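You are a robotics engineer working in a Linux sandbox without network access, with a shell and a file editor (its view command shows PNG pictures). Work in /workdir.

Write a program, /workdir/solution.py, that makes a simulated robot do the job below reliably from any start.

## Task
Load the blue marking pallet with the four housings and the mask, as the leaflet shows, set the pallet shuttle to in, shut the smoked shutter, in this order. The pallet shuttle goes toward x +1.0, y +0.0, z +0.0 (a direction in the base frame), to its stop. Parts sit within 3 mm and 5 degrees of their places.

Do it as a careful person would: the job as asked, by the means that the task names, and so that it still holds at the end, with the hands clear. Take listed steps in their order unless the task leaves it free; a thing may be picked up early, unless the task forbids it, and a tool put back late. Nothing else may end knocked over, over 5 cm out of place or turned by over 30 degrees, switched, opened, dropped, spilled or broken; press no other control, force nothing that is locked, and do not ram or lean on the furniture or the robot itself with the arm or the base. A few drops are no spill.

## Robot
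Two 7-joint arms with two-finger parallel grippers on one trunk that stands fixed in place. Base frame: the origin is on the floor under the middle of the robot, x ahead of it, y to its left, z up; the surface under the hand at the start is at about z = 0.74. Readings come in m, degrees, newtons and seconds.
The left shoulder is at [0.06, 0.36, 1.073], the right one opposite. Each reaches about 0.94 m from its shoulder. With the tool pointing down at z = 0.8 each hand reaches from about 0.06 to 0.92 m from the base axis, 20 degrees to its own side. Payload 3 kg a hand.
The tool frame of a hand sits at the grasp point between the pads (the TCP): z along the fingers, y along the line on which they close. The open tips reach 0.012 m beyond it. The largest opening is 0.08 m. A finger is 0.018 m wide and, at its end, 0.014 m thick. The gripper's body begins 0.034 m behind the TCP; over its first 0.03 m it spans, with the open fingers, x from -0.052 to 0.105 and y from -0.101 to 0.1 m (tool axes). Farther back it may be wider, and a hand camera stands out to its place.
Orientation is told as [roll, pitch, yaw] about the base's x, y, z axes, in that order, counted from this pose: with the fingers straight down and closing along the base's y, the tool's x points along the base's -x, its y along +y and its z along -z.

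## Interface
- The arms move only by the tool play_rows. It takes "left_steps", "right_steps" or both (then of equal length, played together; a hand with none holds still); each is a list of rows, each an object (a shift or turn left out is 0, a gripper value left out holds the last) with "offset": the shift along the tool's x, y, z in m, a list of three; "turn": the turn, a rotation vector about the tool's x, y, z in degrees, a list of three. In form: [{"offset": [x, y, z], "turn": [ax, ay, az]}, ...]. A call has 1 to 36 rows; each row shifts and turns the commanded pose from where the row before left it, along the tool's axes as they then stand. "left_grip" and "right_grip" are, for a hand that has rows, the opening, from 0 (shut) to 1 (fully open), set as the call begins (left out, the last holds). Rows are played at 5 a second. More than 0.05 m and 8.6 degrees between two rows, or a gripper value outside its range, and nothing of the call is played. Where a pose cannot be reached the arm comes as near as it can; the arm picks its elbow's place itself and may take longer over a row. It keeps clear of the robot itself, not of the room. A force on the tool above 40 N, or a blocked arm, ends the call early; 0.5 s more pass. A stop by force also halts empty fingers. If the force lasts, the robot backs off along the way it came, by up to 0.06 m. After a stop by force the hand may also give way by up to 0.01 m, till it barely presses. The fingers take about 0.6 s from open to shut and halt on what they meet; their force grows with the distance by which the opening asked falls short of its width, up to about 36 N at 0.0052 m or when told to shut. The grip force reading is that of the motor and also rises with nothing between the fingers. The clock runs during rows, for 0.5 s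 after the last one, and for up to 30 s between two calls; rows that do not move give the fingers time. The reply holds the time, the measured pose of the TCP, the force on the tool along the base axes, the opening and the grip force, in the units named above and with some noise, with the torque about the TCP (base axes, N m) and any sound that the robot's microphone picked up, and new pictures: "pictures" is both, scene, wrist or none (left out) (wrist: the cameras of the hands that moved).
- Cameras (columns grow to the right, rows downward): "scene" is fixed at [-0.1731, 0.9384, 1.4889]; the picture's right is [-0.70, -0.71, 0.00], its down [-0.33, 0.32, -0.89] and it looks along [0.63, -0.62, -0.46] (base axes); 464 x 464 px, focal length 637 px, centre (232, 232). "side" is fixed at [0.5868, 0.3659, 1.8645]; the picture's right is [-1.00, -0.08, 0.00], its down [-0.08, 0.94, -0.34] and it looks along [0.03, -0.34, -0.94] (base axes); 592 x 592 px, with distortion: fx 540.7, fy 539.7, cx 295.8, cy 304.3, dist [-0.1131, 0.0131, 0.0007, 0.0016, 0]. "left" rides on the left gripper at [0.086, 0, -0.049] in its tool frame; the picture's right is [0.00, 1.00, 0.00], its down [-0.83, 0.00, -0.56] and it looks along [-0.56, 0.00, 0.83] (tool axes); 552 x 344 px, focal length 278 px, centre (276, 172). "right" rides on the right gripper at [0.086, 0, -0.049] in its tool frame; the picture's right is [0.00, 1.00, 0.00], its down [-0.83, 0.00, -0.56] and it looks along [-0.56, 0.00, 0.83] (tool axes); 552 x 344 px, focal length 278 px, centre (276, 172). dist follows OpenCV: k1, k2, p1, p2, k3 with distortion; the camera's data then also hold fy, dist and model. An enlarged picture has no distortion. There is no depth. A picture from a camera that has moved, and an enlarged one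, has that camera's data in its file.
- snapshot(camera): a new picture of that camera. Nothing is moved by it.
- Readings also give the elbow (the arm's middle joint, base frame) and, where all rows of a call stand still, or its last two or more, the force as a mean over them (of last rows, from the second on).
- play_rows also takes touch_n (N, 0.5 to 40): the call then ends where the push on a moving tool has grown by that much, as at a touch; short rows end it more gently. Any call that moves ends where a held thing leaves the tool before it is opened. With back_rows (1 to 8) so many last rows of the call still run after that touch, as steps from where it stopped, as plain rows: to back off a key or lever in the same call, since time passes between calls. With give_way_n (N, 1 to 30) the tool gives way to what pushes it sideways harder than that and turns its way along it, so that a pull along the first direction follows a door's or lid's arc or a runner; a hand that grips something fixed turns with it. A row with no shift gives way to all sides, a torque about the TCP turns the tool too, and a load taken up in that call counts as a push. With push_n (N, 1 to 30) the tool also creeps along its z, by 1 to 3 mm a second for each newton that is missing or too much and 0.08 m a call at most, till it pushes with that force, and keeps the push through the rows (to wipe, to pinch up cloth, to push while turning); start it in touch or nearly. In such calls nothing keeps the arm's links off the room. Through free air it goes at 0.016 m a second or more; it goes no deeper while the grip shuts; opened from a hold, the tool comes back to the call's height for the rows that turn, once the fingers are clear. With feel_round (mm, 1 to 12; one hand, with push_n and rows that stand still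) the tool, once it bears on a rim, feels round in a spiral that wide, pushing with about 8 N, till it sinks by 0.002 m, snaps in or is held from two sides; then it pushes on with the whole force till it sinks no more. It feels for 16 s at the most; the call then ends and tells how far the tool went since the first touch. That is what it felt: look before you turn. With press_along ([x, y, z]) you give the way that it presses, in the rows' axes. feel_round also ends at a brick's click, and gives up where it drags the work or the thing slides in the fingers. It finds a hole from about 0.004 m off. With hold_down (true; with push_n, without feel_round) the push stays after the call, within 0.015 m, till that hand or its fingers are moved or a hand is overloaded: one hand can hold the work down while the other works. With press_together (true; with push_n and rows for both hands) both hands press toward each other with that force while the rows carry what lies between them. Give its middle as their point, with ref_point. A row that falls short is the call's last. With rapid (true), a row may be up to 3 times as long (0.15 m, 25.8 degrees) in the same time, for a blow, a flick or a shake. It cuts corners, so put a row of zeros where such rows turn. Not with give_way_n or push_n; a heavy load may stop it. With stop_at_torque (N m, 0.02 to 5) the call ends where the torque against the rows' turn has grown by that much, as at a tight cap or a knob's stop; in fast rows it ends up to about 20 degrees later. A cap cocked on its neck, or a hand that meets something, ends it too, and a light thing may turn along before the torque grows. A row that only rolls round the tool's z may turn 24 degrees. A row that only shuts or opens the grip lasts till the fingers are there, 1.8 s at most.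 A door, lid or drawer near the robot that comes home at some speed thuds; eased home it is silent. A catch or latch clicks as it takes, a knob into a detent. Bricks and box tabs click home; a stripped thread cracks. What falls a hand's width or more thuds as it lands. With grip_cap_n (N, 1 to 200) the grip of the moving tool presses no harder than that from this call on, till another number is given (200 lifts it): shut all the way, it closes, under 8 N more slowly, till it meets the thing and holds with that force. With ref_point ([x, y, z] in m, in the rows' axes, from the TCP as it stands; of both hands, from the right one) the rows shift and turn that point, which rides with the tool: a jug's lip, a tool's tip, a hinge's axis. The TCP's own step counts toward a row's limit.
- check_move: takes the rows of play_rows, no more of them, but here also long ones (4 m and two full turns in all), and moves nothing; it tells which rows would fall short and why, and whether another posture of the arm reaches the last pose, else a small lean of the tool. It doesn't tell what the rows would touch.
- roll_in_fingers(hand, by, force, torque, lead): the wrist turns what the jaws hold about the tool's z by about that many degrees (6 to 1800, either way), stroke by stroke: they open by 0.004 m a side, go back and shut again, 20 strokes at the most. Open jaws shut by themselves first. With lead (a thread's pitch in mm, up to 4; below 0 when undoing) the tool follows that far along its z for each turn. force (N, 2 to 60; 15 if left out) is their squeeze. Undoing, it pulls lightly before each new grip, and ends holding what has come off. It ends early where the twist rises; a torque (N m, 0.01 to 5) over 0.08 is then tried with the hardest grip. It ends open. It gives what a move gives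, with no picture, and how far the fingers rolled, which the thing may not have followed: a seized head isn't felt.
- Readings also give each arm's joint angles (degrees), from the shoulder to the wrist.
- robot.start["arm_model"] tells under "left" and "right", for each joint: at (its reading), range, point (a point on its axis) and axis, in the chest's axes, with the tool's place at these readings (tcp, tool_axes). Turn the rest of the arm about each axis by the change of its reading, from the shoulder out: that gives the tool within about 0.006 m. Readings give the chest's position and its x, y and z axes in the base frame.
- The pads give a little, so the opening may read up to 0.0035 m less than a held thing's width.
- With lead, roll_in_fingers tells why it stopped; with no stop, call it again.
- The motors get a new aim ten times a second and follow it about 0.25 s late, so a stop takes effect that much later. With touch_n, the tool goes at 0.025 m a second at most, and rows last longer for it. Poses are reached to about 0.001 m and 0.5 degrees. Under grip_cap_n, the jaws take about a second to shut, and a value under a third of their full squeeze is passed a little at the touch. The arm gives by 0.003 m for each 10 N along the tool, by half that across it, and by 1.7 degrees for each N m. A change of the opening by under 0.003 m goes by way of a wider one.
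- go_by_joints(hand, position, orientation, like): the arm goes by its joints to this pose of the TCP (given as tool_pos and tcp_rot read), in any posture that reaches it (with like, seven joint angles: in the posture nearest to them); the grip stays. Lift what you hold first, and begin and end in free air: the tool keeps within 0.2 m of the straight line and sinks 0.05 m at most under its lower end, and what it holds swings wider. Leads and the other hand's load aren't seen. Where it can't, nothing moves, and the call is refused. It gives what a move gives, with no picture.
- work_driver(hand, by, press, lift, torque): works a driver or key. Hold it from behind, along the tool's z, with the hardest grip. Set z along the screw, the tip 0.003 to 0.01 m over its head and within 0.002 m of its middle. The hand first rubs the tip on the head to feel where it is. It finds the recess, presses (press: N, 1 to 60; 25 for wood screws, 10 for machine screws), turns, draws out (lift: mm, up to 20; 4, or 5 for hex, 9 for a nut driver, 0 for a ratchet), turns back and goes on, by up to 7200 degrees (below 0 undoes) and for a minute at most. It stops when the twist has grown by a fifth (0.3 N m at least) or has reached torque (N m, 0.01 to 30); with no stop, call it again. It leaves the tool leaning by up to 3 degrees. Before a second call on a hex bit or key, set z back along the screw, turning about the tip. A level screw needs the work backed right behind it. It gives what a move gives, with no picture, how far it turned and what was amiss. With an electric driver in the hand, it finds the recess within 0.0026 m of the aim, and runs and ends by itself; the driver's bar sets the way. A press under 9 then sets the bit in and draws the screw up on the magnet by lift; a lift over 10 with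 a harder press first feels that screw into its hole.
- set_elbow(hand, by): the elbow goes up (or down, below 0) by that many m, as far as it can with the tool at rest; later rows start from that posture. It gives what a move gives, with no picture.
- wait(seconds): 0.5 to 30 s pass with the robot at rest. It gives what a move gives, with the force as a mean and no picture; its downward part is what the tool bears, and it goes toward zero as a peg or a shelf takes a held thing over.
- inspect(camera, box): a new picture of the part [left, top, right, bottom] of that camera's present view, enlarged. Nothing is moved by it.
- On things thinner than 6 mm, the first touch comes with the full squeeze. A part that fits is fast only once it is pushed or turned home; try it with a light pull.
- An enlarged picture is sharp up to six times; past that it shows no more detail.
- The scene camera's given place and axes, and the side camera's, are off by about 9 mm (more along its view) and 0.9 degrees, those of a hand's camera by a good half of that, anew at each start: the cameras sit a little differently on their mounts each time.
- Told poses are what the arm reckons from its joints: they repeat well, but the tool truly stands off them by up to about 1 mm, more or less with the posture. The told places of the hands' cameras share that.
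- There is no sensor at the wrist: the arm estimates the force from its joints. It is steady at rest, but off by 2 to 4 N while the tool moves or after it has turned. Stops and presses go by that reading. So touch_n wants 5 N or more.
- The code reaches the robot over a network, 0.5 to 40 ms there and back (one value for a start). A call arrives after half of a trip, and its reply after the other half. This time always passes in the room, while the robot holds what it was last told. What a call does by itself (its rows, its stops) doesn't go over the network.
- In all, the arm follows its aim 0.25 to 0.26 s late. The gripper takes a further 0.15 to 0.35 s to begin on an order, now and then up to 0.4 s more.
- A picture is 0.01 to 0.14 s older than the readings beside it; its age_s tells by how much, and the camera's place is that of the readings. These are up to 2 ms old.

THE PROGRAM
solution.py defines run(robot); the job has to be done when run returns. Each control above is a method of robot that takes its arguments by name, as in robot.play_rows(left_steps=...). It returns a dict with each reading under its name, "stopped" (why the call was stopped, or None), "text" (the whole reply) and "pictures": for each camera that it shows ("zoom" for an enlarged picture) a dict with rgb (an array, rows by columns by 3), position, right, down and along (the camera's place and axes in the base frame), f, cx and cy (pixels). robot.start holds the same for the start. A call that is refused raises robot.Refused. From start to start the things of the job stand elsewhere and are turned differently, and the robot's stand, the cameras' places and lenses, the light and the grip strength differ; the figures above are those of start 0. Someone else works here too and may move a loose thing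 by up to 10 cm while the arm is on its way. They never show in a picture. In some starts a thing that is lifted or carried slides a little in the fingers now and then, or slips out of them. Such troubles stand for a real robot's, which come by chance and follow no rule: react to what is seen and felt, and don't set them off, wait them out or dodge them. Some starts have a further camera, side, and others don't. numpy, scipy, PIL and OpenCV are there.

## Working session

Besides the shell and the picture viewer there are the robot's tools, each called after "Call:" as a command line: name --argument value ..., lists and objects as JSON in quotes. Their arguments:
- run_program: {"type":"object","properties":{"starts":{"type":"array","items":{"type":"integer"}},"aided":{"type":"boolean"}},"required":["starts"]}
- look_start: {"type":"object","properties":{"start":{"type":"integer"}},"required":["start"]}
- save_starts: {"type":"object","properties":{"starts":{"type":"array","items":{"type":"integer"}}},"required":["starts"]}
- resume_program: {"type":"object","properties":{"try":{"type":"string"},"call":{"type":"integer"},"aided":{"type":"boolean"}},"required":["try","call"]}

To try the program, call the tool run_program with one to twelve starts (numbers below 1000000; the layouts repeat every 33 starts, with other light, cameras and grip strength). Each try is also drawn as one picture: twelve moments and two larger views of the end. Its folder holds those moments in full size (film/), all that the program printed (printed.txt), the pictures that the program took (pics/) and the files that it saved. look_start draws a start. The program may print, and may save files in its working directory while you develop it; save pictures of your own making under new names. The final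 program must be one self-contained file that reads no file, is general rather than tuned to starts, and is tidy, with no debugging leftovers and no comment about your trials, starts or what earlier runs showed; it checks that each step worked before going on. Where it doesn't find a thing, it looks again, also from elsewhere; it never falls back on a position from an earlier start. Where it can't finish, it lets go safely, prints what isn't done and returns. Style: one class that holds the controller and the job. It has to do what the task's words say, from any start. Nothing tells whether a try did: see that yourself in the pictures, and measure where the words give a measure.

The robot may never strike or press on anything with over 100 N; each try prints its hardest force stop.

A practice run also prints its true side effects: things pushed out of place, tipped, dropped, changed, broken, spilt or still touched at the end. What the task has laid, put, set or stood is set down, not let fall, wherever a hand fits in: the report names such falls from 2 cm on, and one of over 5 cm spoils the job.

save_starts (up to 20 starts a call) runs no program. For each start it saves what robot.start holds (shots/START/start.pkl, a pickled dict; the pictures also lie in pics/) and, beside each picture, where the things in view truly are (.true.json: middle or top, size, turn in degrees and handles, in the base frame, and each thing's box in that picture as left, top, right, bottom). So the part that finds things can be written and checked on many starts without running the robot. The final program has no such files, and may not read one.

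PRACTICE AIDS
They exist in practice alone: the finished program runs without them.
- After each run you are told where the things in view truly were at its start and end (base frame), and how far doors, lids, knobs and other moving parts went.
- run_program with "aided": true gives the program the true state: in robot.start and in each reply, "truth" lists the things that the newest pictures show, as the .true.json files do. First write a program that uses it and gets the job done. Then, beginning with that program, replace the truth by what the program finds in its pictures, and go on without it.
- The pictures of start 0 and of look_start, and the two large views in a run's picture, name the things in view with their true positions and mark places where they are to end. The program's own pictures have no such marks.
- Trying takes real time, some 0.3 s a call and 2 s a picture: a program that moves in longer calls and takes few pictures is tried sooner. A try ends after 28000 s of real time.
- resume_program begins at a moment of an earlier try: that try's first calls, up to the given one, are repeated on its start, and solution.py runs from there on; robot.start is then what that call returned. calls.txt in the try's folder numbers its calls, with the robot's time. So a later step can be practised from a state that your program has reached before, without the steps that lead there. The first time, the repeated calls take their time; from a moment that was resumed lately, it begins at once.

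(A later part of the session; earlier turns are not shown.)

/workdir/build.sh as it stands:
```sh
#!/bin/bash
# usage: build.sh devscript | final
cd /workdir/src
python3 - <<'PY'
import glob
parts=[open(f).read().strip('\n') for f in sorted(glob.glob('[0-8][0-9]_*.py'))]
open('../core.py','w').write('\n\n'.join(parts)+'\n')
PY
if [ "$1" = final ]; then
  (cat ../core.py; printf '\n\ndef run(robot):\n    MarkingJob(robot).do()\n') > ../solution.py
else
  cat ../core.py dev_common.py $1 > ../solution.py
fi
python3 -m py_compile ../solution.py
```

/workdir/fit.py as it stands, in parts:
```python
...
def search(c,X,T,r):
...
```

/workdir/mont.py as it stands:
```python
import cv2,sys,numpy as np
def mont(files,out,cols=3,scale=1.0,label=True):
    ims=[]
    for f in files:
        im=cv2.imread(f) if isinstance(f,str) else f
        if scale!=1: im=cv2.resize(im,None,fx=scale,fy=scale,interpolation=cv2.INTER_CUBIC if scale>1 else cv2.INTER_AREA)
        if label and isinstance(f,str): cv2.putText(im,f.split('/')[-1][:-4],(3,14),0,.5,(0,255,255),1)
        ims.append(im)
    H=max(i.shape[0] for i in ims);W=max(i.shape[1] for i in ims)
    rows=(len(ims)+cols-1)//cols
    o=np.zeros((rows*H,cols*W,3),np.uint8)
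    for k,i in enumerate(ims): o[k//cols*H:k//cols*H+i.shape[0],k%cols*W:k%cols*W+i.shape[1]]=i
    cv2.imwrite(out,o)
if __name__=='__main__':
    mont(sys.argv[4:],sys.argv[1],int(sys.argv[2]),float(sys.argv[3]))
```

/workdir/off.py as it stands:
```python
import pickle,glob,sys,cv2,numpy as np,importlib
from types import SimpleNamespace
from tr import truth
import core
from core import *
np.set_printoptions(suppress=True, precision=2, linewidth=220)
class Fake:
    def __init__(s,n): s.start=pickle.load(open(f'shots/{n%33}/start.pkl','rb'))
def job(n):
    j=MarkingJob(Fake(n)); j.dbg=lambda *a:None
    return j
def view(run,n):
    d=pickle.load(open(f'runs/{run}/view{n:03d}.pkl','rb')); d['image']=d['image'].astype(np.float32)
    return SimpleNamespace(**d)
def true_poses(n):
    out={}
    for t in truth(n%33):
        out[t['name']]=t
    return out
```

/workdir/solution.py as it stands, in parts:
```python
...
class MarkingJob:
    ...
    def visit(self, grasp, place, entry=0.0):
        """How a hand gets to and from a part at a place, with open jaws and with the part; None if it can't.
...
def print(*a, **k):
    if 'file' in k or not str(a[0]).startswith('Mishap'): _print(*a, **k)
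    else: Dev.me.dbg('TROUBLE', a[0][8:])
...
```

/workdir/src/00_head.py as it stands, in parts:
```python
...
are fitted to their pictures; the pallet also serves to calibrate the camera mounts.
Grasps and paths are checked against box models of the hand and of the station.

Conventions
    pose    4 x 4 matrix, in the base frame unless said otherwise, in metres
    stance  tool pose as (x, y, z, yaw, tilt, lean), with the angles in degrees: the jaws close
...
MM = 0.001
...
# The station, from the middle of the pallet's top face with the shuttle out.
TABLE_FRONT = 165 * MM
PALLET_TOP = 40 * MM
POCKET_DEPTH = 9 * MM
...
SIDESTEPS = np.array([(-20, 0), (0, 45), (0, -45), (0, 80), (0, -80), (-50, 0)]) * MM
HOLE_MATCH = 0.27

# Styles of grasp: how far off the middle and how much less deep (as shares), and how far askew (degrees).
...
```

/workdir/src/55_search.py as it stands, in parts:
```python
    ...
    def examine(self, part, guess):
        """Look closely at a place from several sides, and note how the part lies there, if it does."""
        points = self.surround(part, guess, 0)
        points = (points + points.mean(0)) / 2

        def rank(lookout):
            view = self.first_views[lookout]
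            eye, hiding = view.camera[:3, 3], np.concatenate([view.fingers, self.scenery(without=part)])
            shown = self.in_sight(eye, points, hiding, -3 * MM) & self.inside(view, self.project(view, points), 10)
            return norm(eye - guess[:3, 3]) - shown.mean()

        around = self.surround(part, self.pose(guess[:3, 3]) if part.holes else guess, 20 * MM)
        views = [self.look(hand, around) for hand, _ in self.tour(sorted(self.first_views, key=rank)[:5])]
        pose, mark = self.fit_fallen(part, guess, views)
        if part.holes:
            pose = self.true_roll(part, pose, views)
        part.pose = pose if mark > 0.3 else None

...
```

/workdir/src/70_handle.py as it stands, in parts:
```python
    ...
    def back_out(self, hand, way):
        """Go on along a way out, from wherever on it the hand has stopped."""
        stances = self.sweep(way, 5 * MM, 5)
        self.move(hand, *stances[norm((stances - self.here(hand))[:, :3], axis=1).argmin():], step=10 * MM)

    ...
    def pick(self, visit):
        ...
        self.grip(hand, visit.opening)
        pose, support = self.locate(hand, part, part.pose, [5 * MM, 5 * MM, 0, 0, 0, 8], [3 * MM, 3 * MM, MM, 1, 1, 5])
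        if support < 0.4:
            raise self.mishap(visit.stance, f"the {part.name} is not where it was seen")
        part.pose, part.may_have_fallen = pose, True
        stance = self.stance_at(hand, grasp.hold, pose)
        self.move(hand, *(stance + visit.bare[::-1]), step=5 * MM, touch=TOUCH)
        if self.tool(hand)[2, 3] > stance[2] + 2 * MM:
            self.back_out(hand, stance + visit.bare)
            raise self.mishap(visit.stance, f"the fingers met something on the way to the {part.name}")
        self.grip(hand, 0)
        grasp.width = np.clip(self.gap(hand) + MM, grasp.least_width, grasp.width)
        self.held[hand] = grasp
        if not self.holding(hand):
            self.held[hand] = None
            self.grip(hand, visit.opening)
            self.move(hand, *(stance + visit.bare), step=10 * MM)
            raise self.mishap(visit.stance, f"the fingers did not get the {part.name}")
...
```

View /workdir/v/a.png

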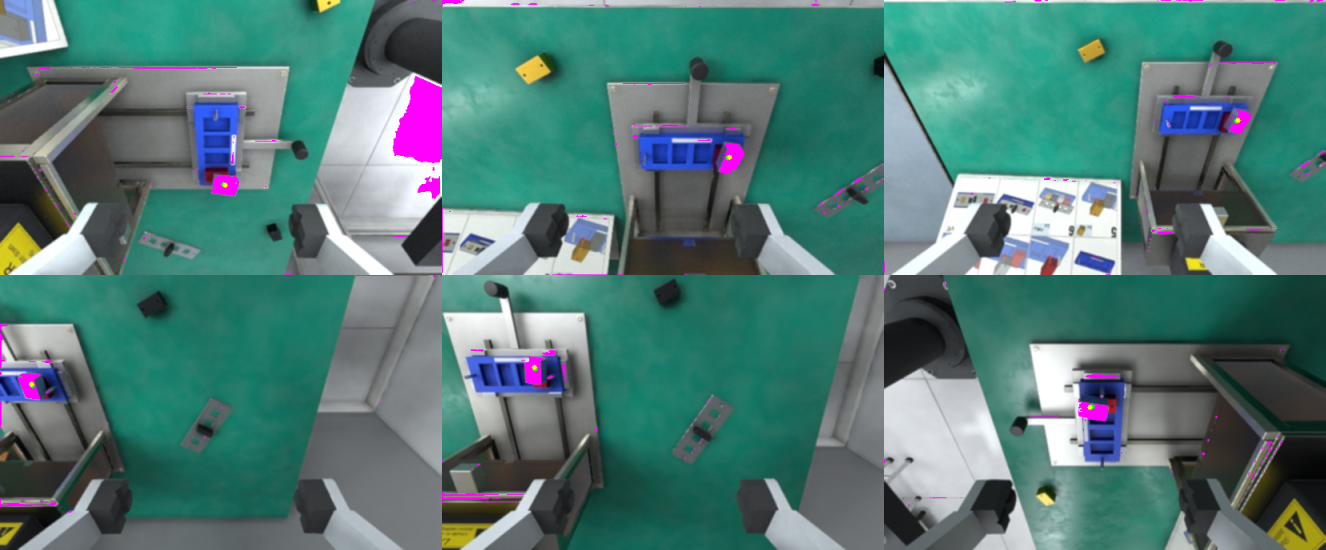

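```bash
cd /workdir && grep -E "SEARCH \w+ .*mark 0\.([0-3]|4[0-2])" runs/01[6-9]_*/log.txt runs/02[0-8]_*/log.txt | sed -E 's/ +/ /g; s/runs.//; s/.log.txt//' | cut -c1-170
```

```text
016_start2:[338] SEARCH silver housing guess [471.91 7.1 795.79] found [475.68 9.02 791.2 ] tilt 1.48 mark 0.38 [85, 86, 87, 88, 89]
018_start50:[216] SEARCH silver housing guess [ 806.56 -366.36 751.01] found [ 808.39 -366.79 751.11] tilt 3.21 mark 0.42 [48, 49, 50, 51, 52]
019_start56:[587] SEARCH black housing guess [784.13 22.31 787.98] found [783.66 22.68 786.11] tilt 2.13 mark 0.39 [113, 114, 115, 116, 117]
019_start62:[96] SEARCH red housing guess [467.87 506.82 790.35] found [455.73 499.81 801.15] tilt 180.0 mark 0.0 [31, 32, 33, 34, 35]
027_start18:[690] SEARCH mask guess [646.1 177.55 745.1 ] found [651.45 177.11 749.36] mark 0.41 [122, 123, 124, 125, 126]
027_start32:[198] SEARCH silver housing guess [622.39 -46.8 758.77] found [624.65 -51.05 770.79] mark 0.42 [45, 46, 47, 48, 49]
028_start8:[251] SEARCH silver housing guess [715.53 153.29 751.01] found [713.59 156.55 760.99] mark 0.3 [67, 68, 69, 70, 71]
028_start8:[324] SEARCH silver housing guess [715.69 153.3 751.02] found [718.39 156.62 758.02] mark 0.31 [87, 88, 89, 90, 91]
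028_start8:[384] SEARCH silver housing guess [715.71 152.91 751. ] found [719.02 156.66 759.46] mark 0.29 [107, 108, 109, 110, 111]
```

```bash
cd /workdir && python3 - <<'EOF'
def sub(f, a, b, n=1):
    s=open(f).read()
    assert s.count(a)==n, (f,a,s.count(a))
    open(f,'w').write(s.replace(a,b))
sub('src/55_search.py','if mark > 0.3 else None','if mark > EDGE_MATCH else None')
sub('src/00_head.py','''HOLE_MATCH = 0.27
''','''
# How well the edges in a picture have to agree with a model for a whole part, or its holes, to count as seen.
EDGE_MATCH = 0.34
HOLE_MATCH = 0.27
''')
sub('src/00_head.py','''TABLE_FRONT = 165 * MM
''','''SAFE_FRONT = 165 * MM  # a part is not drawn further than this toward the table's edge
''')
sub('src/75_slide.py','TABLE_FRONT','SAFE_FRONT')
sub('src/00_head.py','''Grasps and paths are checked against box models of the hand and of the station.
''','''Grasps and paths are checked against box models of the hand and of the station.
A part that slips or is moved is looked for again, drawn into the open if no grasp
fits it, and tipped upright on the table if it lies wrong.
''')
sub('src/70_handle.py','''        self.back_out(hand, stance + visit.bare)
''','''        self.back_out(hand, stance + visit.bare)
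''') if False else None
EOF
./build.sh final; wc -l solution.py; awk 'length>120 {print NR": "length}' solution.py; grep -nE "dbg|open\(|pickle|truth|Dev|import os|sleep|TODO|start [0-9]|trial" solution.py; grep -c "^class " solution.py; grep -n "print(" solution.py; sed -n 1,105p solution.py; tail -75 solution.py
```

```text
1507 solution.py
1
1480:                print(f"Mishap: {mishap}.")
1501:            print(f"Not done: {', '.join(step[0] for step in steps)}.")
1503:            print("Done: the pallet is loaded, the shuttle is in and the shutter is shut.")
"""Load the marking pallet, run the shuttle in and shut the smoked shutter.

The job is done by the hand cameras alone.  Edge models of the pallet and the parts
are fitted to their pictures; the pallet also serves to calibrate the camera mounts.
Grasps and paths are checked against box models of the hand and of the station.
A part that slips or is moved is looked for again, drawn into the open if no grasp
fits it, and tipped upright on the table if it lies wrong.

Conventions
    pose    4 x 4 matrix, in the base frame unless said otherwise, in metres
    stance  tool pose as (x, y, z, yaw, tilt, lean), with the angles in degrees: the jaws close
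            along a line that is turned by yaw and rises by lean, and tilt turns the hand
            about that line (below 0 its camera goes down)
    box     4 x 4 matrix that maps the cube [-1, 1]^3 onto the box
The drawings below give boxes as (x0, x1, y0, y1, z0, z1) in millimetres.
"""
import itertools
from functools import partial
from types import SimpleNamespace

import cv2
import numpy as np
from numpy.linalg import inv, norm
from scipy.optimize import least_squares
from scipy.spatial.transform import Rotation

MM = 0.001
TABLE_Z = 0.74
SIDES = {"right": -1, "left": 1}
NO_BOXES = np.empty((0, 4, 4))
CORNERS = np.array(list(itertools.product((-1, 1), repeat=3)))
BOX_TURNS = np.round(Rotation.create_group("O").as_matrix())
BOTH_WAYS = [np.eye(4), np.diag([-1, -1, 1, 1])]
PLAN_STEP = 2 * MM

# The leaflet, with the pallet's label toward the robot: order and pocket (y, in mm).
POCKETS = {"red": 48, "silver": 17, "black": -17, "gold": -48}

# The station, from the middle of the pallet's top face with the shuttle out.
SAFE_FRONT = 165 * MM  # a part is not drawn further than this toward the table's edge
PALLET_TOP = 40 * MM
POCKET_DEPTH = 9 * MM
PIN_TOP = 25 * MM
PALLET = [(-32, 32, -80, 80, -14, 0), (-3, 3, 68, 74, 0, 25), (-3, 3, -74, -68, 0, 25)]
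SHUTTLE = [(-146, -124, -11, 11, -14, 15), (-146, -43, -7, 7, -21, -13), (-44, 44, -94, 94, -24, -7)]
SHUTTER = [(98, 132, -14, 14, 133, 151)]
FRAME = [(-103, 272, -123, 123, -40, -32), (-65, 140, 44, 56, -32, -23), (-65, 140, -56, -44, -32, -23),
         (130, 268, -112, 112, -32, 160), (145, 255, -66, 66, 160, 235)]

# The parts, with the axes that they have on the pallet.
HOUSING = [(-20, 20, -12, 12, -11, 11)]
BEVEL = 0.17
MASK = [(-20, 20, -6, 6, 2, 23), (-27, 27, -79, 79, 0, 2)]

# The leaflet on its stand: width and length in mm, slope in degrees.
LEAFLET_WIDTH, LEAFLET_LENGTH, LEAFLET_SLOPE = 426, 305, 62

# The hand in the tool frame, with some room to spare: body, block, camera, its strut, wrist.
HAND = [(-30, 30, -106, 106, -102, -31), (-57, -30, -22, 22, -90, -35), (64, 109, -19, 19, -72, -28),
        (30, 75, -12, 12, -105, -55), (-52, 52, -52, 52, -300, -102), (-80, 80, -90, 90, -175, -115)]
FINGER_TIP = 12 * MM
FINGER_HALF_WIDTH = 9.5 * MM
FULL_OPENING = 80 * MM

# The arm.
SHOULDER = np.array([0.06, 0.36, 1.073])
UPPER_ARM, FOREARM = 0.327, 0.393
WRIST_BEHIND_TOOL = 0.207
WRIST_OFF_AXIS = 0.088
ARM_RADIUS = 0.07
LONGEST_ARM = 0.714
SHORTEST_ARM = 0.228
LEAST_BEND = -15
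ROLL_RANGE = (-195, 105)
SAFE_Z = 1.10
READY = (0.62, 0.36, 1.14, 0, 0, 0)
REST, REST_JOINTS = (0.36, 0.52, 1.12, 0, 0, 0), [0, -40, 0, 147, 0, 73, 0]

# Handling.
HOVER = 40 * MM
LEAST_ROOM = 2 * MM
TOUCH = 7.0
TILTS = (0, -10, 10, -20, 20, -32, 32, 45)
TILTS_ON_TABLE = (-20, 45)
SIDESTEPS = np.array([(-20, 0), (0, 45), (0, -45), (0, 80), (0, -80), (-50, 0)]) * MM

# How well the edges in a picture have to agree with a model for a whole part, or its holes, to count as seen.
EDGE_MATCH = 0.34
HOLE_MATCH = 0.27

# Styles of grasp: how far off the middle and how much less deep (as shares), and how far askew (degrees).
SQUARE_GRASP = [(0, 0, 0)]
AWKWARD_GRASPS = [(-0.6, 0, 0), (0.6, 0, 0), (0, 0.35, 0), (-0.7, 0.3, 0), (0.7, 0.3, 0)]
SKEW_GRASPS = [(0, shallow, skew) for shallow in (0, 0.35) for skew in (-15, 15, -30, 30, 45)]
ON_TOP = [(0, 1, 0), (0, 1, 45), (-0.6, 1, 0), (0.6, 1, 0)]

# Stances of the left hand to look from, counted from the pallet; the right hand mirrors them.
LOOKOUTS = [(-0.13, 0.20, 0.33, 0, 0), (-0.13, 0.05, 0.22, 0, 0), (0.0, 0.13, 0.23, -90, 0),
            (0.0, 0.26, 0.32, 0, 14), (-0.10, 0.38, 0.32, 0, 0)]
PALLET_VIEWS = [(-0.02, 0, 0.11, 0, 0), (-0.04, 0.03, 0.11, -90, 0), (-0.04, 0, 0.11, 0, -22),
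                (-0.06, 0.02, 0.13, -45, 0), (-0.05, 0, 0.15, 0, 0)]
CABIN_VIEW = (-0.02, 0, 0.16, 0, -50)


class MarkingJob:
        stopped = False
        try:
            if abs(self.gap(hand) - 2 * slider.boxes[0, 1, 1]) < 4 * MM:
                stopped = (self.move(hand, stroke.end - 6 * MM * way, step=5 * MM, touch=2 * TOUCH)
                           or self.move(hand, stroke.end + 10 * MM * way, step=1.5 * MM, touch=1.5 * TOUCH))
        finally:
            short = (stroke.end - self.stance(hand, self.tool(hand))) @ way
            at_stop = stopped and short < 5 * MM
            self.grip(hand, stroke.opening)
            self.shift_slider(slider, slider.travel - (0 if at_stop else max(short, 0)) * way[:3])
        if at_stop:
            self.move(hand, *(self.here(hand) + stroke.way_out), step=10 * MM)
        self.sight_slider(hand, slider)
        if not at_stop or (slider.travel - slider.shift) @ way[:3] > 3 * MM:
            raise self.mishap(stroke.stance, f"the {slider.name} has not come to its stop")
        return True

    # ------------------------------------------------------------------ the job

    def load(self, part):
        """Bring a part one step toward its place on the pallet; tell whether it sits there now."""
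        self.find(part)
        if self.seated(part):
            return True
        transfer = self.plan(part)
        if transfer is None:
            self.drag(part)
            return False
        pick, put = transfer
        in_doubt = self.slant(part.pose) > 40 or self.slant(put.place) > 3 or pick.grasp.skew != 0
        self.pick(pick)
        self.put(put)
        part.may_have_fallen = in_doubt
        return self.seated(part)

    def persist(self, step, tries):
        """Repeat a step until it says that it is done.  After a mishap, begin with empty hands and a fresh look."""
        shaken = False
        for _ in range(tries):
            try:
                if shaken:
                    self.empty_hands()
                    self.forget_loose_parts()
                    shaken = False
                if step():
                    return True
            except (RuntimeError, self.robot.Refused) as mishap:
                print(f"Mishap: {mishap}.")
                shaken = True
        return False

    def withdraw(self):
        """Leave the hands empty and clear of everything."""
        self.empty_hands()
        for hand in SIDES:
            self.park(hand)
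        return True

    def do(self):
        steps = [("find the station", self.find_station, 1), ("look over the table", self.first_tour, 4)]
        steps += [(f"load the {part.name}", partial(self.load, part), 12) for part in self.parts]
        steps += [("set the shuttle to in", partial(self.slide, self.shuttle), 6),
                  ("shut the shutter", partial(self.slide, self.shutter), 6)]
        while steps and self.persist(*steps[0][1:]):
            steps.pop(0)
        if self.station is not None and not self.persist(self.withdraw, 3):
            steps.append(("take the hands away",))
        if steps:
            print(f"Not done: {', '.join(step[0] for step in steps)}.")
        else:
            print("Done: the pallet is loaded, the shuttle is in and the shutter is shut.")


def run(robot):
    MarkingJob(robot).do()
```

```bash
cd /workdir && python3 - <<'EOF'
import ast,re
src=open('solution.py').read(); t=ast.parse(src)
names=[x.id for n in t.body if isinstance(n,ast.Assign) for tg in n.targets for x in ast.walk(tg) if isinstance(x,ast.Name)]
print('unused consts',[n for n in names if len(re.findall(r'\b'+n+r'\b',src))<2])
cls=[n for n in t.body if isinstance(n,ast.ClassDef)][0]
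ms=[f.name for f in cls.body if isinstance(f,ast.FunctionDef)]
print('unused methods',[m for m in ms if not re.search(r'\.'+m+r'\b',src)], 'dupes',{m for m in ms if ms.count(m)>1})
attrs=set(re.findall(r'(?:self|cls)\.(\w+)',src)); stored=set(re.findall(r'self\.(\w+)(?:\[\w+\])?(?:, [\w.\[\]]+)* = ',src))
print('unknown attrs',attrs-set(ms)-stored)
import builtins
glob=set(names)|{a.asname or a.name for n in t.body if isinstance(n,(ast.Import,ast.ImportFrom)) for a in n.names}|{'MarkingJob'}|set(dir(builtins))
for f in cls.body:
    if isinstance(f,ast.FunctionDef):
        st={x.id for x in ast.walk(f) if isinstance(x,ast.Name) and isinstance(x.ctx,ast.Store)}|{a.arg for a in ast.walk(f) if isinstance(a,ast.arg)}|{x.name for x in ast.walk(f) if isinstance(x,(ast.FunctionDef,ast.ExceptHandler))}
        ld={x.id for x in ast.walk(f) if isinstance(x,ast.Name) and isinstance(x.ctx,ast.Load)}
        if ld-st-glob: print(f.name,'undefined',ld-st-glob)
print('triple blank lines', len(re.findall(r'\n\n\n',src)), 'trailing spaces', len(re.findall(r' +\n',src)))
EOF
OMP_NUM_THREADS=1 timeout 550 python3 t4.py 2>&1 | grep -ciE "fail|noroute|error|traceback"; cp solution.py final_candidate_1.py
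```

```text
unused consts []
unused methods ['__init__'] dupes set()
unknown attrs set()
triple blank lines 2 trailing spaces 0
0
```

```bash
cd /workdir && cmp solution.py final_candidate_1.py && wc -l solution.py && python -c "import ast;ast.parse(open('solution.py').read())" && ls runs | tail -5
```

```text
1507 solution.py
028_start3
028_start31
028_start32
028_start5
028_start8
```

Call:
run_program --starts '[100,101,102,103,104,105,106,107,108,109,110,111]'

```text
start 100: the program ran to its end; ended at 306 s after 194 calls; force stops 0; side effects: none; picture: runs/029_start100/film.png
truly, at the start (base frame, m): sensor housing middle [0.618, 0.218, 0.751], turned -66.0 degrees; sensor housing middle [0.646, -0.139, 0.751], turned -9.0 degrees; sensor housing middle [0.581, 0.296, 0.751], turned 101.0 degrees; sensor housing middle [0.764, -0.243, 0.751], turned -152.0 degrees; marking mask middle [0.865, 0.281, 0.751], turned -154.0 degrees; pallet shuttle middle [0.673, 0.04, 0.763], slid to 0.0 (shut 0.0, open 0.195); smoked shutter middle [0.818, 0.04, 0.894], slid to 0.0846 (shut 0.0, open 0.085); marking pallet middle [0.685, 0.04, 0.785], turned -90.0 degrees
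truly, at the end (base frame, m): sensor housing middle [0.881, 0.088, 0.782], turned -90.0 degrees; sensor housing middle [0.881, 0.058, 0.782], turned -90.0 degrees; sensor housing middle [0.88, 0.023, 0.782], turned 89.0 degrees; sensor housing middle [0.881, -0.007, 0.782], turned -90.0 degrees; marking mask middle [0.881, 0.041, 0.804], turned -90.0 degrees; pallet shuttle middle [0.868, 0.04, 0.763], slid to 0.195 (shut 0.0, open 0.195); smoked shutter middle [0.818, 0.04, 0.81], slid to -0.0 (shut 0.0, open 0.085)
truly, parts that move: pallet shuttle slides from 0 (shut) to 195 (open) mm: 0 at the start, 0 to 195 on the way, 195 at the end; smoked shutter slides from 0 (shut) to 85 (open) mm: 84.6 at the start, -0 to 84.6 on the way, -0 at the end
Done: the pallet is loaded, the shuttle is in and the shutter is shut.

start 101: the program ran to its end; ended at 326 s after 204 calls; force stops 0; side effects: none; picture: runs/029_start101/film.png
truly, at the start (base frame, m): sensor housing middle [0.348, 0.22, 0.751], turned 111.0 degrees; sensor housing middle [0.436, -0.233, 0.751], turned 135.0 degrees; sensor housing middle [0.559, 0.395, 0.751], turned 165.0 degrees; sensor housing middle [0.46, -0.168, 0.751], turned 65.0 degrees; marking mask middle [0.651, 0.256, 0.751], turned -26.0 degrees; pallet shuttle middle [0.473, 0.04, 0.763], slid to 0.0 (shut 0.0, open 0.195); smoked shutter middle [0.618, 0.04, 0.894], slid to 0.0846 (shut 0.0, open 0.085); leaflet middle [0.833, -0.318, 0.873], turned -91.0 degrees; marking pallet middle [0.485, 0.04, 0.785], turned -90.0 degrees
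truly, at the end (base frame, m): sensor housing middle [0.681, 0.088, 0.782], turned 90.0 degrees; sensor housing middle [0.681, 0.057, 0.782], turned 89.0 degrees; sensor housing middle [0.68, 0.023, 0.782], turned 90.0 degrees; sensor housing middle [0.68, -0.008, 0.782], turned 89.0 degrees; marking mask middle [0.681, 0.04, 0.804], turned 90.0 degrees; pallet shuttle middle [0.668, 0.04, 0.763], slid to 0.195 (shut 0.0, open 0.195); smoked shutter middle [0.618, 0.04, 0.81], slid to -0.0 (shut 0.0, open 0.085)
truly, parts that move: pallet shuttle slides from 0 (shut) to 195 (open) mm: 0 at the start, 0 to 195 on the way, 195 at the end; smoked shutter slides from 0 (shut) to 85 (open) mm: 84.6 at the start, -0 to 84.6 on the way, -0 at the end
Done: the pallet is loaded, the shuttle is in and the shutter is shut.

start 102: the program ran to its end; ended at 376 s after 238 calls; force stops 0; side effects: none; picture: runs/029_start102/film.png
truly, at the start (base frame, m): sensor housing middle [0.312, 0.155, 0.751], turned 102.0 degrees; sensor housing middle [0.496, -0.203, 0.751], turned 46.0 degrees; sensor housing middle [0.714, 0.199, 0.751], turned 162.0 degrees; sensor housing middle [0.433, -0.23, 0.751], turned 106.0 degrees; marking mask middle [0.496, 0.353, 0.751], turned 130.0 degrees; pallet shuttle middle [0.423, -0.01, 0.763], slid to 0.0 (shut 0.0, open 0.195); smoked shutter middle [0.568, -0.01, 0.894], slid to 0.0846 (shut 0.0, open 0.085); marking pallet middle [0.435, -0.01, 0.785], turned -90.0 degrees; leaflet middle [0.715, -0.375, 0.873], turned -94.0 degrees
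truly, at the end (base frame, m): sensor housing middle [0.63, 0.038, 0.782], turned 90.0 degrees; sensor housing middle [0.63, 0.007, 0.782], turned 90.0 degrees; sensor housing middle [0.631, -0.028, 0.782], turned -90.0 degrees; sensor housing middle [0.631, -0.058, 0.782], turned 90.0 degrees; marking mask middle [0.63, -0.011, 0.804], turned 90.0 degrees; pallet shuttle middle [0.618, -0.01, 0.763], slid to 0.195 (shut 0.0, open 0.195); smoked shutter middle [0.568, -0.01, 0.81], slid to -0.0 (shut 0.0, open 0.085)
truly, parts that move: pallet shuttle slides from 0 (shut) to 195 (open) mm: 0 at the start, 0 to 195 on the way, 195 at the end; smoked shutter slides from 0 (shut) to 85 (open) mm: 84.6 at the start, -0 to 84.6 on the way, -0 at the end
Mishap: the red housing is not where it was seen.
Done: the pallet is loaded, the shuttle is in and the shutter is shut.

start 103: the program ran to its end; ended at 422 s after 271 calls; force stops 0; side effects: none; picture: runs/029_start103/film.png
truly, at the start (base frame, m): sensor housing middle [0.38, 0.088, 0.751], turned 59.0 degrees; sensor housing middle [0.38, -0.091, 0.751], turned 41.0 degrees; sensor housing middle [0.612, 0.375, 0.751], turned -162.0 degrees; sensor housing middle [0.631, -0.22, 0.751], turned -175.0 degrees; marking mask middle [0.528, 0.216, 0.751], turned 23.0 degrees; pallet shuttle middle [0.523, -0.01, 0.763], slid to 0.0 (shut 0.0, open 0.195); smoked shutter middle [0.668, -0.01, 0.894], slid to 0.0846 (shut 0.0, open 0.085); leaflet middle [0.865, -0.348, 0.873], turned -81.0 degrees; marking pallet middle [0.535, -0.01, 0.785], turned -90.0 degrees
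truly, at the end (base frame, m): sensor housing middle [0.731, 0.038, 0.782], turned 90.0 degrees; sensor housing middle [0.731, 0.007, 0.782], turned 90.0 degrees; sensor housing middle [0.731, -0.027, 0.782], turned -90.0 degrees; sensor housing middle [0.73, -0.058, 0.782], turned -90.0 degrees; marking mask middle [0.731, -0.01, 0.804], turned 90.0 degrees; pallet shuttle middle [0.718, -0.01, 0.763], slid to 0.195 (shut 0.0, open 0.195); smoked shutter middle [0.668, -0.01, 0.81], slid to -0.0 (shut 0.0, open 0.085)
truly, parts that move: pallet shuttle slides from 0 (shut) to 195 (open) mm: 0 at the start, 0 to 195 on the way, 195 at the end; smoked shutter slides from 0 (shut) to 85 (open) mm: 84.6 at the start, -0 to 84.7 on the way, -0 at the end
Mishap: the silver housing slipped out of the fingers.
Mishap: the gold housing is not where it was seen.
Done: the pallet is loaded, the shuttle is in and the shutter is shut.

start 104: the program ran to its end; ended at 349 s after 230 calls; force stops 0; side effects: none; picture: runs/029_start104/film.png
truly, at the start (base frame, m): sensor housing middle [0.523, 0.266, 0.751], turned 75.0 degrees; sensor housing middle [0.572, -0.245, 0.751], turned -167.0 degrees; sensor housing middle [0.475, 0.322, 0.751], turned 68.0 degrees; sensor housing middle [0.496, -0.099, 0.751], turned 19.0 degrees; marking mask middle [0.634, 0.319, 0.751], turned -87.0 degrees; pallet shuttle middle [0.523, 0.09, 0.763], slid to 0.0 (shut 0.0, open 0.195); smoked shutter middle [0.668, 0.09, 0.894], slid to 0.0846 (shut 0.0, open 0.085); leaflet middle [0.796, -0.281, 0.873], turned -90.0 degrees; marking pallet middle [0.535, 0.09, 0.785], turned -90.0 degrees
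truly, at the end (base frame, m): sensor housing middle [0.73, 0.139, 0.782], turned 90.0 degrees; sensor housing middle [0.73, 0.108, 0.782], turned -90.0 degrees; sensor housing middle [0.73, 0.074, 0.782], turned 90.0 degrees; sensor housing middle [0.729, 0.043, 0.782], turned 90.0 degrees; marking mask middle [0.73, 0.091, 0.804], turned -90.0 degrees; pallet shuttle middle [0.718, 0.09, 0.763], slid to 0.1949 (shut 0.0, open 0.195); smoked shutter middle [0.668, 0.09, 0.81], slid to -0.0 (shut 0.0, open 0.085); reflector box middle [0.507, -0.728, 0.751], turned -85.0 degrees; module box middle [0.415, -0.785, 0.758], turned -88.0 degrees
truly, parts that move: pallet shuttle slides from 0 (shut) to 195 (open) mm: 0 at the start, 0 to 194.9 on the way, 194.9 at the end; smoked shutter slides from 0 (shut) to 85 (open) mm: 84.6 at the start, -0 to 84.6 on the way, -0 at the end
Mishap: the silver housing is not where it was seen.
Done: the pallet is loaded, the shuttle is in and the shutter is shut.

start 105: the program ran to its end; ended at 348 s after 205 calls; force stops 0; side effects: none; picture: runs/029_start105/film.png
truly, at the start (base frame, m): sensor housing middle [0.639, 0.282, 0.751], turned -43.0 degrees; sensor housing middle [0.475, -0.052, 0.751], turned 23.0 degrees; sensor housing middle [0.489, 0.074, 0.751], turned 135.0 degrees; sensor housing middle [0.606, -0.223, 0.751], turned -158.0 degrees; marking mask middle [0.711, 0.177, 0.751], turned -172.0 degrees; pallet shuttle middle [0.623, -0.01, 0.763], slid to 0.0 (shut 0.0, open 0.195); smoked shutter middle [0.768, -0.01, 0.894], slid to 0.0846 (shut 0.0, open 0.085); marking pallet middle [0.635, -0.01, 0.785], turned -90.0 degrees
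truly, at the end (base frame, m): sensor housing middle [0.83, 0.038, 0.782], turned -90.0 degrees; sensor housing middle [0.83, 0.008, 0.782], turned -90.0 degrees; sensor housing middle [0.83, -0.027, 0.782], turned 90.0 degrees; sensor housing middle [0.83, -0.057, 0.782], turned -90.0 degrees; marking mask middle [0.83, -0.01, 0.804], turned -90.0 degrees; pallet shuttle middle [0.818, -0.01, 0.763], slid to 0.195 (shut 0.0, open 0.195); smoked shutter middle [0.768, -0.01, 0.81], slid to -0.0 (shut 0.0, open 0.085)
truly, parts that move: pallet shuttle slides from 0 (shut) to 195 (open) mm: 0 at the start, 0 to 195 on the way, 195 at the end; smoked shutter slides from 0 (shut) to 85 (open) mm: 84.6 at the start, 0 to 84.6 on the way, -0 at the end
Done: the pallet is loaded, the shuttle is in and the shutter is shut.

start 106: the program ran to its end; ended at 371 s after 227 calls; force stops 0; side effects: none; picture: runs/029_start106/film.png
truly, at the start (base frame, m): sensor housing middle [0.577, 0.351, 0.751], turned -54.0 degrees; sensor housing middle [0.481, -0.026, 0.751], turned 127.0 degrees; sensor housing middle [0.493, 0.225, 0.751], turned -145.0 degrees; sensor housing middle [0.618, -0.093, 0.751], turned 81.0 degrees; marking mask middle [0.767, 0.317, 0.751], turned -21.0 degrees; pallet shuttle middle [0.623, 0.09, 0.763], slid to 0.0 (shut 0.0, open 0.195); smoked shutter middle [0.768, 0.09, 0.894], slid to 0.0846 (shut 0.0, open 0.085); marking pallet middle [0.635, 0.09, 0.785], turned -90.0 degrees
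truly, at the end (base frame, m): sensor housing middle [0.83, 0.138, 0.782], turned -90.0 degrees; sensor housing middle [0.83, 0.107, 0.782], turned 90.0 degrees; sensor housing middle [0.83, 0.073, 0.782], turned -90.0 degrees; sensor housing middle [0.83, 0.042, 0.782], turned 90.0 degrees; marking mask middle [0.83, 0.09, 0.804], turned -90.0 degrees; pallet shuttle middle [0.818, 0.09, 0.763], slid to 0.195 (shut 0.0, open 0.195); smoked shutter middle [0.768, 0.09, 0.81], slid to -0.0 (shut 0.0, open 0.085)
truly, parts that move: pallet shuttle slides from 0 (shut) to 195 (open) mm: 0 at the start, 0 to 195 on the way, 195 at the end; smoked shutter slides from 0 (shut) to 85 (open) mm: 84.6 at the start, -0 to 84.6 on the way, -0 at the end
Mishap: the fingers met something on the way to the mask.
Done: the pallet is loaded, the shuttle is in and the shutter is shut.

start 107: the program ran to its end; ended at 1071 s after 649 calls; force stops 0; side effects: none; picture: runs/029_start107/film.png
truly, at the start (base frame, m): sensor housing middle [0.58, 0.164, 0.751], turned 152.0 degrees; sensor housing middle [0.718, 0.217, 0.751], turned 97.0 degrees; sensor housing middle [0.599, 0.311, 0.751], turned 27.0 degrees; sensor housing middle [0.608, -0.177, 0.751], turned -154.0 degrees; marking mask middle [0.862, 0.386, 0.751], turned 149.0 degrees; pallet shuttle middle [0.723, 0.04, 0.763], slid to 0.0 (shut 0.0, open 0.195); smoked shutter middle [0.868, 0.04, 0.894], slid to 0.0846 (shut 0.0, open 0.085); marking pallet middle [0.735, 0.04, 0.785], turned -90.0 degrees
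truly, at the end (base frame, m): sensor housing middle [0.734, 0.089, 0.782], turned 90.0 degrees; sensor housing middle [0.734, 0.058, 0.782], turned 90.0 degrees; sensor housing middle [0.59, 0.258, 0.752], turned -109.0 degrees; sensor housing middle [0.608, -0.177, 0.751], turned -154.0 degrees; marking mask middle [0.862, 0.386, 0.751], turned 149.0 degrees; pallet shuttle middle [0.723, 0.04, 0.763], slid to 0.0 (shut 0.0, open 0.195); smoked shutter middle [0.868, 0.04, 0.894], slid to 0.0846 (shut 0.0, open 0.085)
truly, parts that move: pallet shuttle slides from 0 (shut) to 195 (open) mm: 0 at the start, 0 to 0.4 on the way, 0 at the end; smoked shutter slides from 0 (shut) to 85 (open) mm: 84.6 at the start, 84.6 to 84.6 on the way, 84.6 at the end
Mishap: the black housing slipped out of the fingers.
Mishap: the left hand fell short of its aim.
Mishap: no hand can get at the black housing.
Mishap: no hand can get at the black housing.
Mishap: no hand can get at the black housing.
Mishap: no hand can get at the black housing.
Not done: load the black housing, load the gold housing, load the mask, set the shuttle to in, shut the shutter.

start 108: the program ran to its end; ended at 322 s after 200 calls; force stops 0; side effects: none; picture: runs/029_start108/film.png
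truly, at the start (base frame, m): sensor housing middle [0.518, 0.235, 0.751], turned -35.0 degrees; sensor housing middle [0.659, -0.22, 0.751], turned 112.0 degrees; sensor housing middle [0.585, 0.244, 0.751], turned 145.0 degrees; sensor housing middle [0.496, -0.256, 0.751], turned 137.0 degrees; marking mask middle [0.773, 0.226, 0.751], turned -14.0 degrees; pallet shuttle middle [0.623, -0.01, 0.763], slid to 0.0 (shut 0.0, open 0.195); smoked shutter middle [0.768, -0.01, 0.894], slid to 0.0846 (shut 0.0, open 0.085); marking pallet middle [0.635, -0.01, 0.785], turned -90.0 degrees
truly, at the end (base frame, m): sensor housing middle [0.83, 0.038, 0.782], turned -90.0 degrees; sensor housing middle [0.83, 0.007, 0.782], turned 90.0 degrees; sensor housing middle [0.831, -0.027, 0.782], turned 91.0 degrees; sensor housing middle [0.831, -0.058, 0.782], turned 90.0 degrees; marking mask middle [0.831, -0.01, 0.804], turned -90.0 degrees; pallet shuttle middle [0.818, -0.01, 0.763], slid to 0.195 (shut 0.0, open 0.195); smoked shutter middle [0.768, -0.01, 0.81], slid to -0.0 (shut 0.0, open 0.085)
truly, parts that move: pallet shuttle slides from 0 (shut) to 195 (open) mm: 0 at the start, 0 to 195 on the way, 195 at the end; smoked shutter slides from 0 (shut) to 85 (open) mm: 84.6 at the start, -0 to 84.6 on the way, -0 at the end
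Done: the pallet is loaded, the shuttle is in and the shutter is shut.

start 109: the program ran to its end; ended at 306 s after 193 calls; force stops 0; side effects: none; picture: runs/029_start109/film.png
truly, at the start (base frame, m): sensor housing middle [0.714, 0.228, 0.751], turned -4.0 degrees; sensor housing middle [0.601, 0.04, 0.751], turned -94.0 degrees; sensor housing middle [0.792, 0.212, 0.751], turned 150.0 degrees; sensor housing middle [0.725, -0.197, 0.751], turned 13.0 degrees; marking mask middle [0.832, 0.322, 0.751], turned 20.0 degrees; pallet shuttle middle [0.723, -0.01, 0.763], slid to 0.0 (shut 0.0, open 0.195); smoked shutter middle [0.868, -0.01, 0.894], slid to 0.0846 (shut 0.0, open 0.085)
truly, at the end (base frame, m): sensor housing middle [0.93, 0.038, 0.782], turned -90.0 degrees; sensor housing middle [0.93, 0.007, 0.782], turned -89.0 degrees; sensor housing middle [0.93, -0.027, 0.782], turned 90.0 degrees; sensor housing middle [0.931, -0.057, 0.782], turned 90.0 degrees; marking mask middle [0.931, -0.01, 0.804], turned 90.0 degrees; pallet shuttle middle [0.918, -0.01, 0.763], slid to 0.195 (shut 0.0, open 0.195); smoked shutter middle [0.868, -0.01, 0.81], slid to -0.0 (shut 0.0, open 0.085)
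truly, parts that move: pallet shuttle slides from 0 (shut) to 195 (open) mm: 0 at the start, 0 to 195 on the way, 195 at the end; smoked shutter slides from 0 (shut) to 85 (open) mm: 84.6 at the start, -0 to 84.6 on the way, -0 at the end
Done: the pallet is loaded, the shuttle is in and the shutter is shut.

start 110: the program ran to its end; ended at 330 s after 212 calls; force stops 0; side effects: none; picture: runs/029_start110/film.png
truly, at the start (base frame, m): sensor housing middle [0.574, 0.026, 0.751], turned 144.0 degrees; sensor housing middle [0.629, -0.294, 0.751], turned 86.0 degrees; sensor housing middle [0.671, 0.165, 0.751], turned -137.0 degrees; sensor housing middle [0.702, -0.231, 0.751], turned -66.0 degrees; marking mask middle [0.693, 0.318, 0.751], turned -122.0 degrees; pallet shuttle middle [0.723, -0.01, 0.763], slid to 0.0 (shut 0.0, open 0.195); smoked shutter middle [0.868, -0.01, 0.894], slid to 0.0846 (shut 0.0, open 0.085)
truly, at the end (base frame, m): sensor housing middle [0.931, 0.038, 0.782], turned 90.0 degrees; sensor housing middle [0.931, 0.007, 0.782], turned 90.0 degrees; sensor housing middle [0.931, -0.027, 0.782], turned -90.0 degrees; sensor housing middle [0.931, -0.058, 0.782], turned -90.0 degrees; marking mask middle [0.931, -0.009, 0.804], turned -90.0 degrees; pallet shuttle middle [0.918, -0.01, 0.763], slid to 0.195 (shut 0.0, open 0.195); smoked shutter middle [0.868, -0.01, 0.81], slid to -0.0 (shut 0.0, open 0.085)
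truly, parts that move: pallet shuttle slides from 0 (shut) to 195 (open) mm: 0 at the start, 0 to 195 on the way, 195 at the end; smoked shutter slides from 0 (shut) to 85 (open) mm: 84.6 at the start, -0 to 84.6 on the way, -0 at the end
Mishap: the silver housing is not where it was seen.
Done: the pallet is loaded, the shuttle is in and the shutter is shut.

start 111: the program ran to its end; ended at 354 s after 225 calls; force stops 0; side effects: none; picture: runs/029_start111/film.png
truly, at the start (base frame, m): sensor housing middle [0.635, 0.27, 0.751], turned 17.0 degrees; sensor housing middle [0.543, -0.15, 0.751], turned -123.0 degrees; sensor housing middle [0.84, 0.238, 0.751], turned 94.0 degrees; sensor housing middle [0.744, -0.151, 0.751], turned -10.0 degrees; marking mask middle [0.659, 0.42, 0.751], turned 150.0 degrees; pallet shuttle middle [0.673, 0.04, 0.763], slid to 0.0 (shut 0.0, open 0.195); smoked shutter middle [0.818, 0.04, 0.894], slid to 0.0846 (shut 0.0, open 0.085); marking pallet middle [0.685, 0.04, 0.785], turned -90.0 degrees; leaflet middle [0.942, -0.313, 0.873], turned -85.0 degrees
truly, at the end (base frame, m): sensor housing middle [0.88, 0.088, 0.782], turned 90.0 degrees; sensor housing middle [0.88, 0.057, 0.782], turned -90.0 degrees; sensor housing middle [0.88, 0.023, 0.782], turned 90.0 degrees; sensor housing middle [0.88, -0.008, 0.782], turned 90.0 degrees; marking mask middle [0.881, 0.041, 0.804], turned 90.0 degrees; pallet shuttle middle [0.868, 0.04, 0.763], slid to 0.195 (shut 0.0, open 0.195); smoked shutter middle [0.818, 0.04, 0.81], slid to -0.0 (shut 0.0, open 0.085)
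truly, parts that move: pallet shuttle slides from 0 (shut) to 195 (open) mm: 0 at the start, 0 to 195 on the way, 195 at the end; smoked shutter slides from 0 (shut) to 85 (open) mm: 84.6 at the start, -0 to 84.6 on the way, -0 at the end
Mishap: the gold housing is not where it was seen.
Done: the pallet is loaded, the shuttle is in and the shutter is shut.
```

```bash
cd /workdir && python - <<'E'
import glob
from mont import mont
fs=[]
for s in range(100,112):
    z=sorted(glob.glob(f'runs/029_start{s}/pics/*_zoom.png'))
    print(s,len(z),z[-2:] )
    if s!=107: fs.append(z[-2])
mont(fs,'v/a.png',4,0.6)
E
cat runs/029_start107/printed.txt; ls runs/029_start107 runs/029_start107/pics | head -150
```

```text
100 30 ['runs/029_start100/pics/208_zoom.png', 'runs/029_start100/pics/225_zoom.png']
101 29 ['runs/029_start101/pics/218_zoom.png', 'runs/029_start101/pics/238_zoom.png']
102 36 ['runs/029_start102/pics/253_zoom.png', 'runs/029_start102/pics/273_zoom.png']
103 42 ['runs/029_start103/pics/290_zoom.png', 'runs/029_start103/pics/309_zoom.png']
104 34 ['runs/029_start104/pics/247_zoom.png', 'runs/029_start104/pics/264_zoom.png']
105 29 ['runs/029_start105/pics/219_zoom.png', 'runs/029_start105/pics/239_zoom.png']
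106 35 ['runs/029_start106/pics/244_zoom.png', 'runs/029_start106/pics/262_zoom.png']
107 144 ['runs/029_start107/pics/701_zoom.png', 'runs/029_start107/pics/704_zoom.png']
108 30 ['runs/029_start108/pics/217_zoom.png', 'runs/029_start108/pics/233_zoom.png']
109 30 ['runs/029_start109/pics/208_zoom.png', 'runs/029_start109/pics/225_zoom.png']
110 33 ['runs/029_start110/pics/228_zoom.png', 'runs/029_start110/pics/244_zoom.png']
111 34 ['runs/029_start111/pics/242_zoom.png', 'runs/029_start111/pics/258_zoom.png']
Mishap: the black housing slipped out of the fingers.
Mishap: the left hand fell short of its aim.
Mishap: no hand can get at the black housing.
Mishap: no hand can get at the black housing.
Mishap: no hand can get at the black housing.
Mishap: no hand can get at the black housing.
Not done: load the black housing, load the gold housing, load the mask, set the shuttle to in, shut the shutter.
runs/029_start107:
calls.txt
film
film.png
pics
printed.txt
solution.py

runs/029_start107/pics:
000_left.json
000_left.png
000_right.json
000_right.png
000_scene.json
000_scene.png
000_side.json
000_side.png
010_right.json
010_right.png
014_left.json
014_left.png
016_zoom.json
016_zoom.png
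020_zoom.json
020_zoom.png
022_zoom.json
022_zoom.png
025_left.json
025_left.png
026_zoom.json
026_zoom.png
027_zoom.json
027_zoom.png
028_zoom.json
028_zoom.png
029_zoom.json
029_zoom.png
030_zoom.json
030_zoom.png
032_left.json
032_left.png
033_zoom.json
033_zoom.png
036_left.json
036_left.png
038_left.json
038_left.png
041_left.json
041_left.png
045_zoom.json
045_zoom.png
048_zoom.json
048_zoom.png
052_zoom.json
052_zoom.png
054_right.json
054_right.png
055_zoom.json
055_zoom.png
056_zoom.json
056_zoom.png
057_zoom.json
057_zoom.png
060_right.json
060_right.png
062_right.json
062_right.png
063_zoom.json
063_zoom.png
064_zoom.json
064_zoom.png
067_right.json
067_right.png
069_right.json
069_right.png
071_right.json
071_right.png
074_right.json
074_right.png
076_right.json
076_right.png
077_zoom.json
077_zoom.png
078_zoom.json
078_zoom.png
081_right.json
081_right.png
083_right.json
083_right.png
087_left.json
087_left.png
088_zoom.json
088_zoom.png
089_zoom.json
089_zoom.png
095_zoom.json
095_zoom.png
102_zoom.json
102_zoom.png
114_zoom.json
114_zoom.png
120_zoom.json
120_zoom.png
127_zoom.json
127_zoom.png
139_zoom.json
139_zoom.png
146_zoom.json
146_zoom.png
159_left.json
159_left.png
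160_zoom.json
160_zoom.png
161_zoom.json
161_zoom.png
163_left.json
163_left.png
164_zoom.json
164_zoom.png
165_zoom.json
165_zoom.png
169_left.json
169_left.png
171_left.json
171_left.png
172_zoom.json
172_zoom.png
174_left.json
174_left.png
175_zoom.json
175_zoom.png
179_right.json
179_right.png
181_right.json
181_right.png
182_zoom.json
182_zoom.png
185_right.json
185_right.png
187_right.json
187_right.png
190_right.json
190_right.png
192_zoom.json
192_zoom.png
197_zoom.json
197_zoom.png
199_zoom.json
199_zoom.png
201_zoom.json
```

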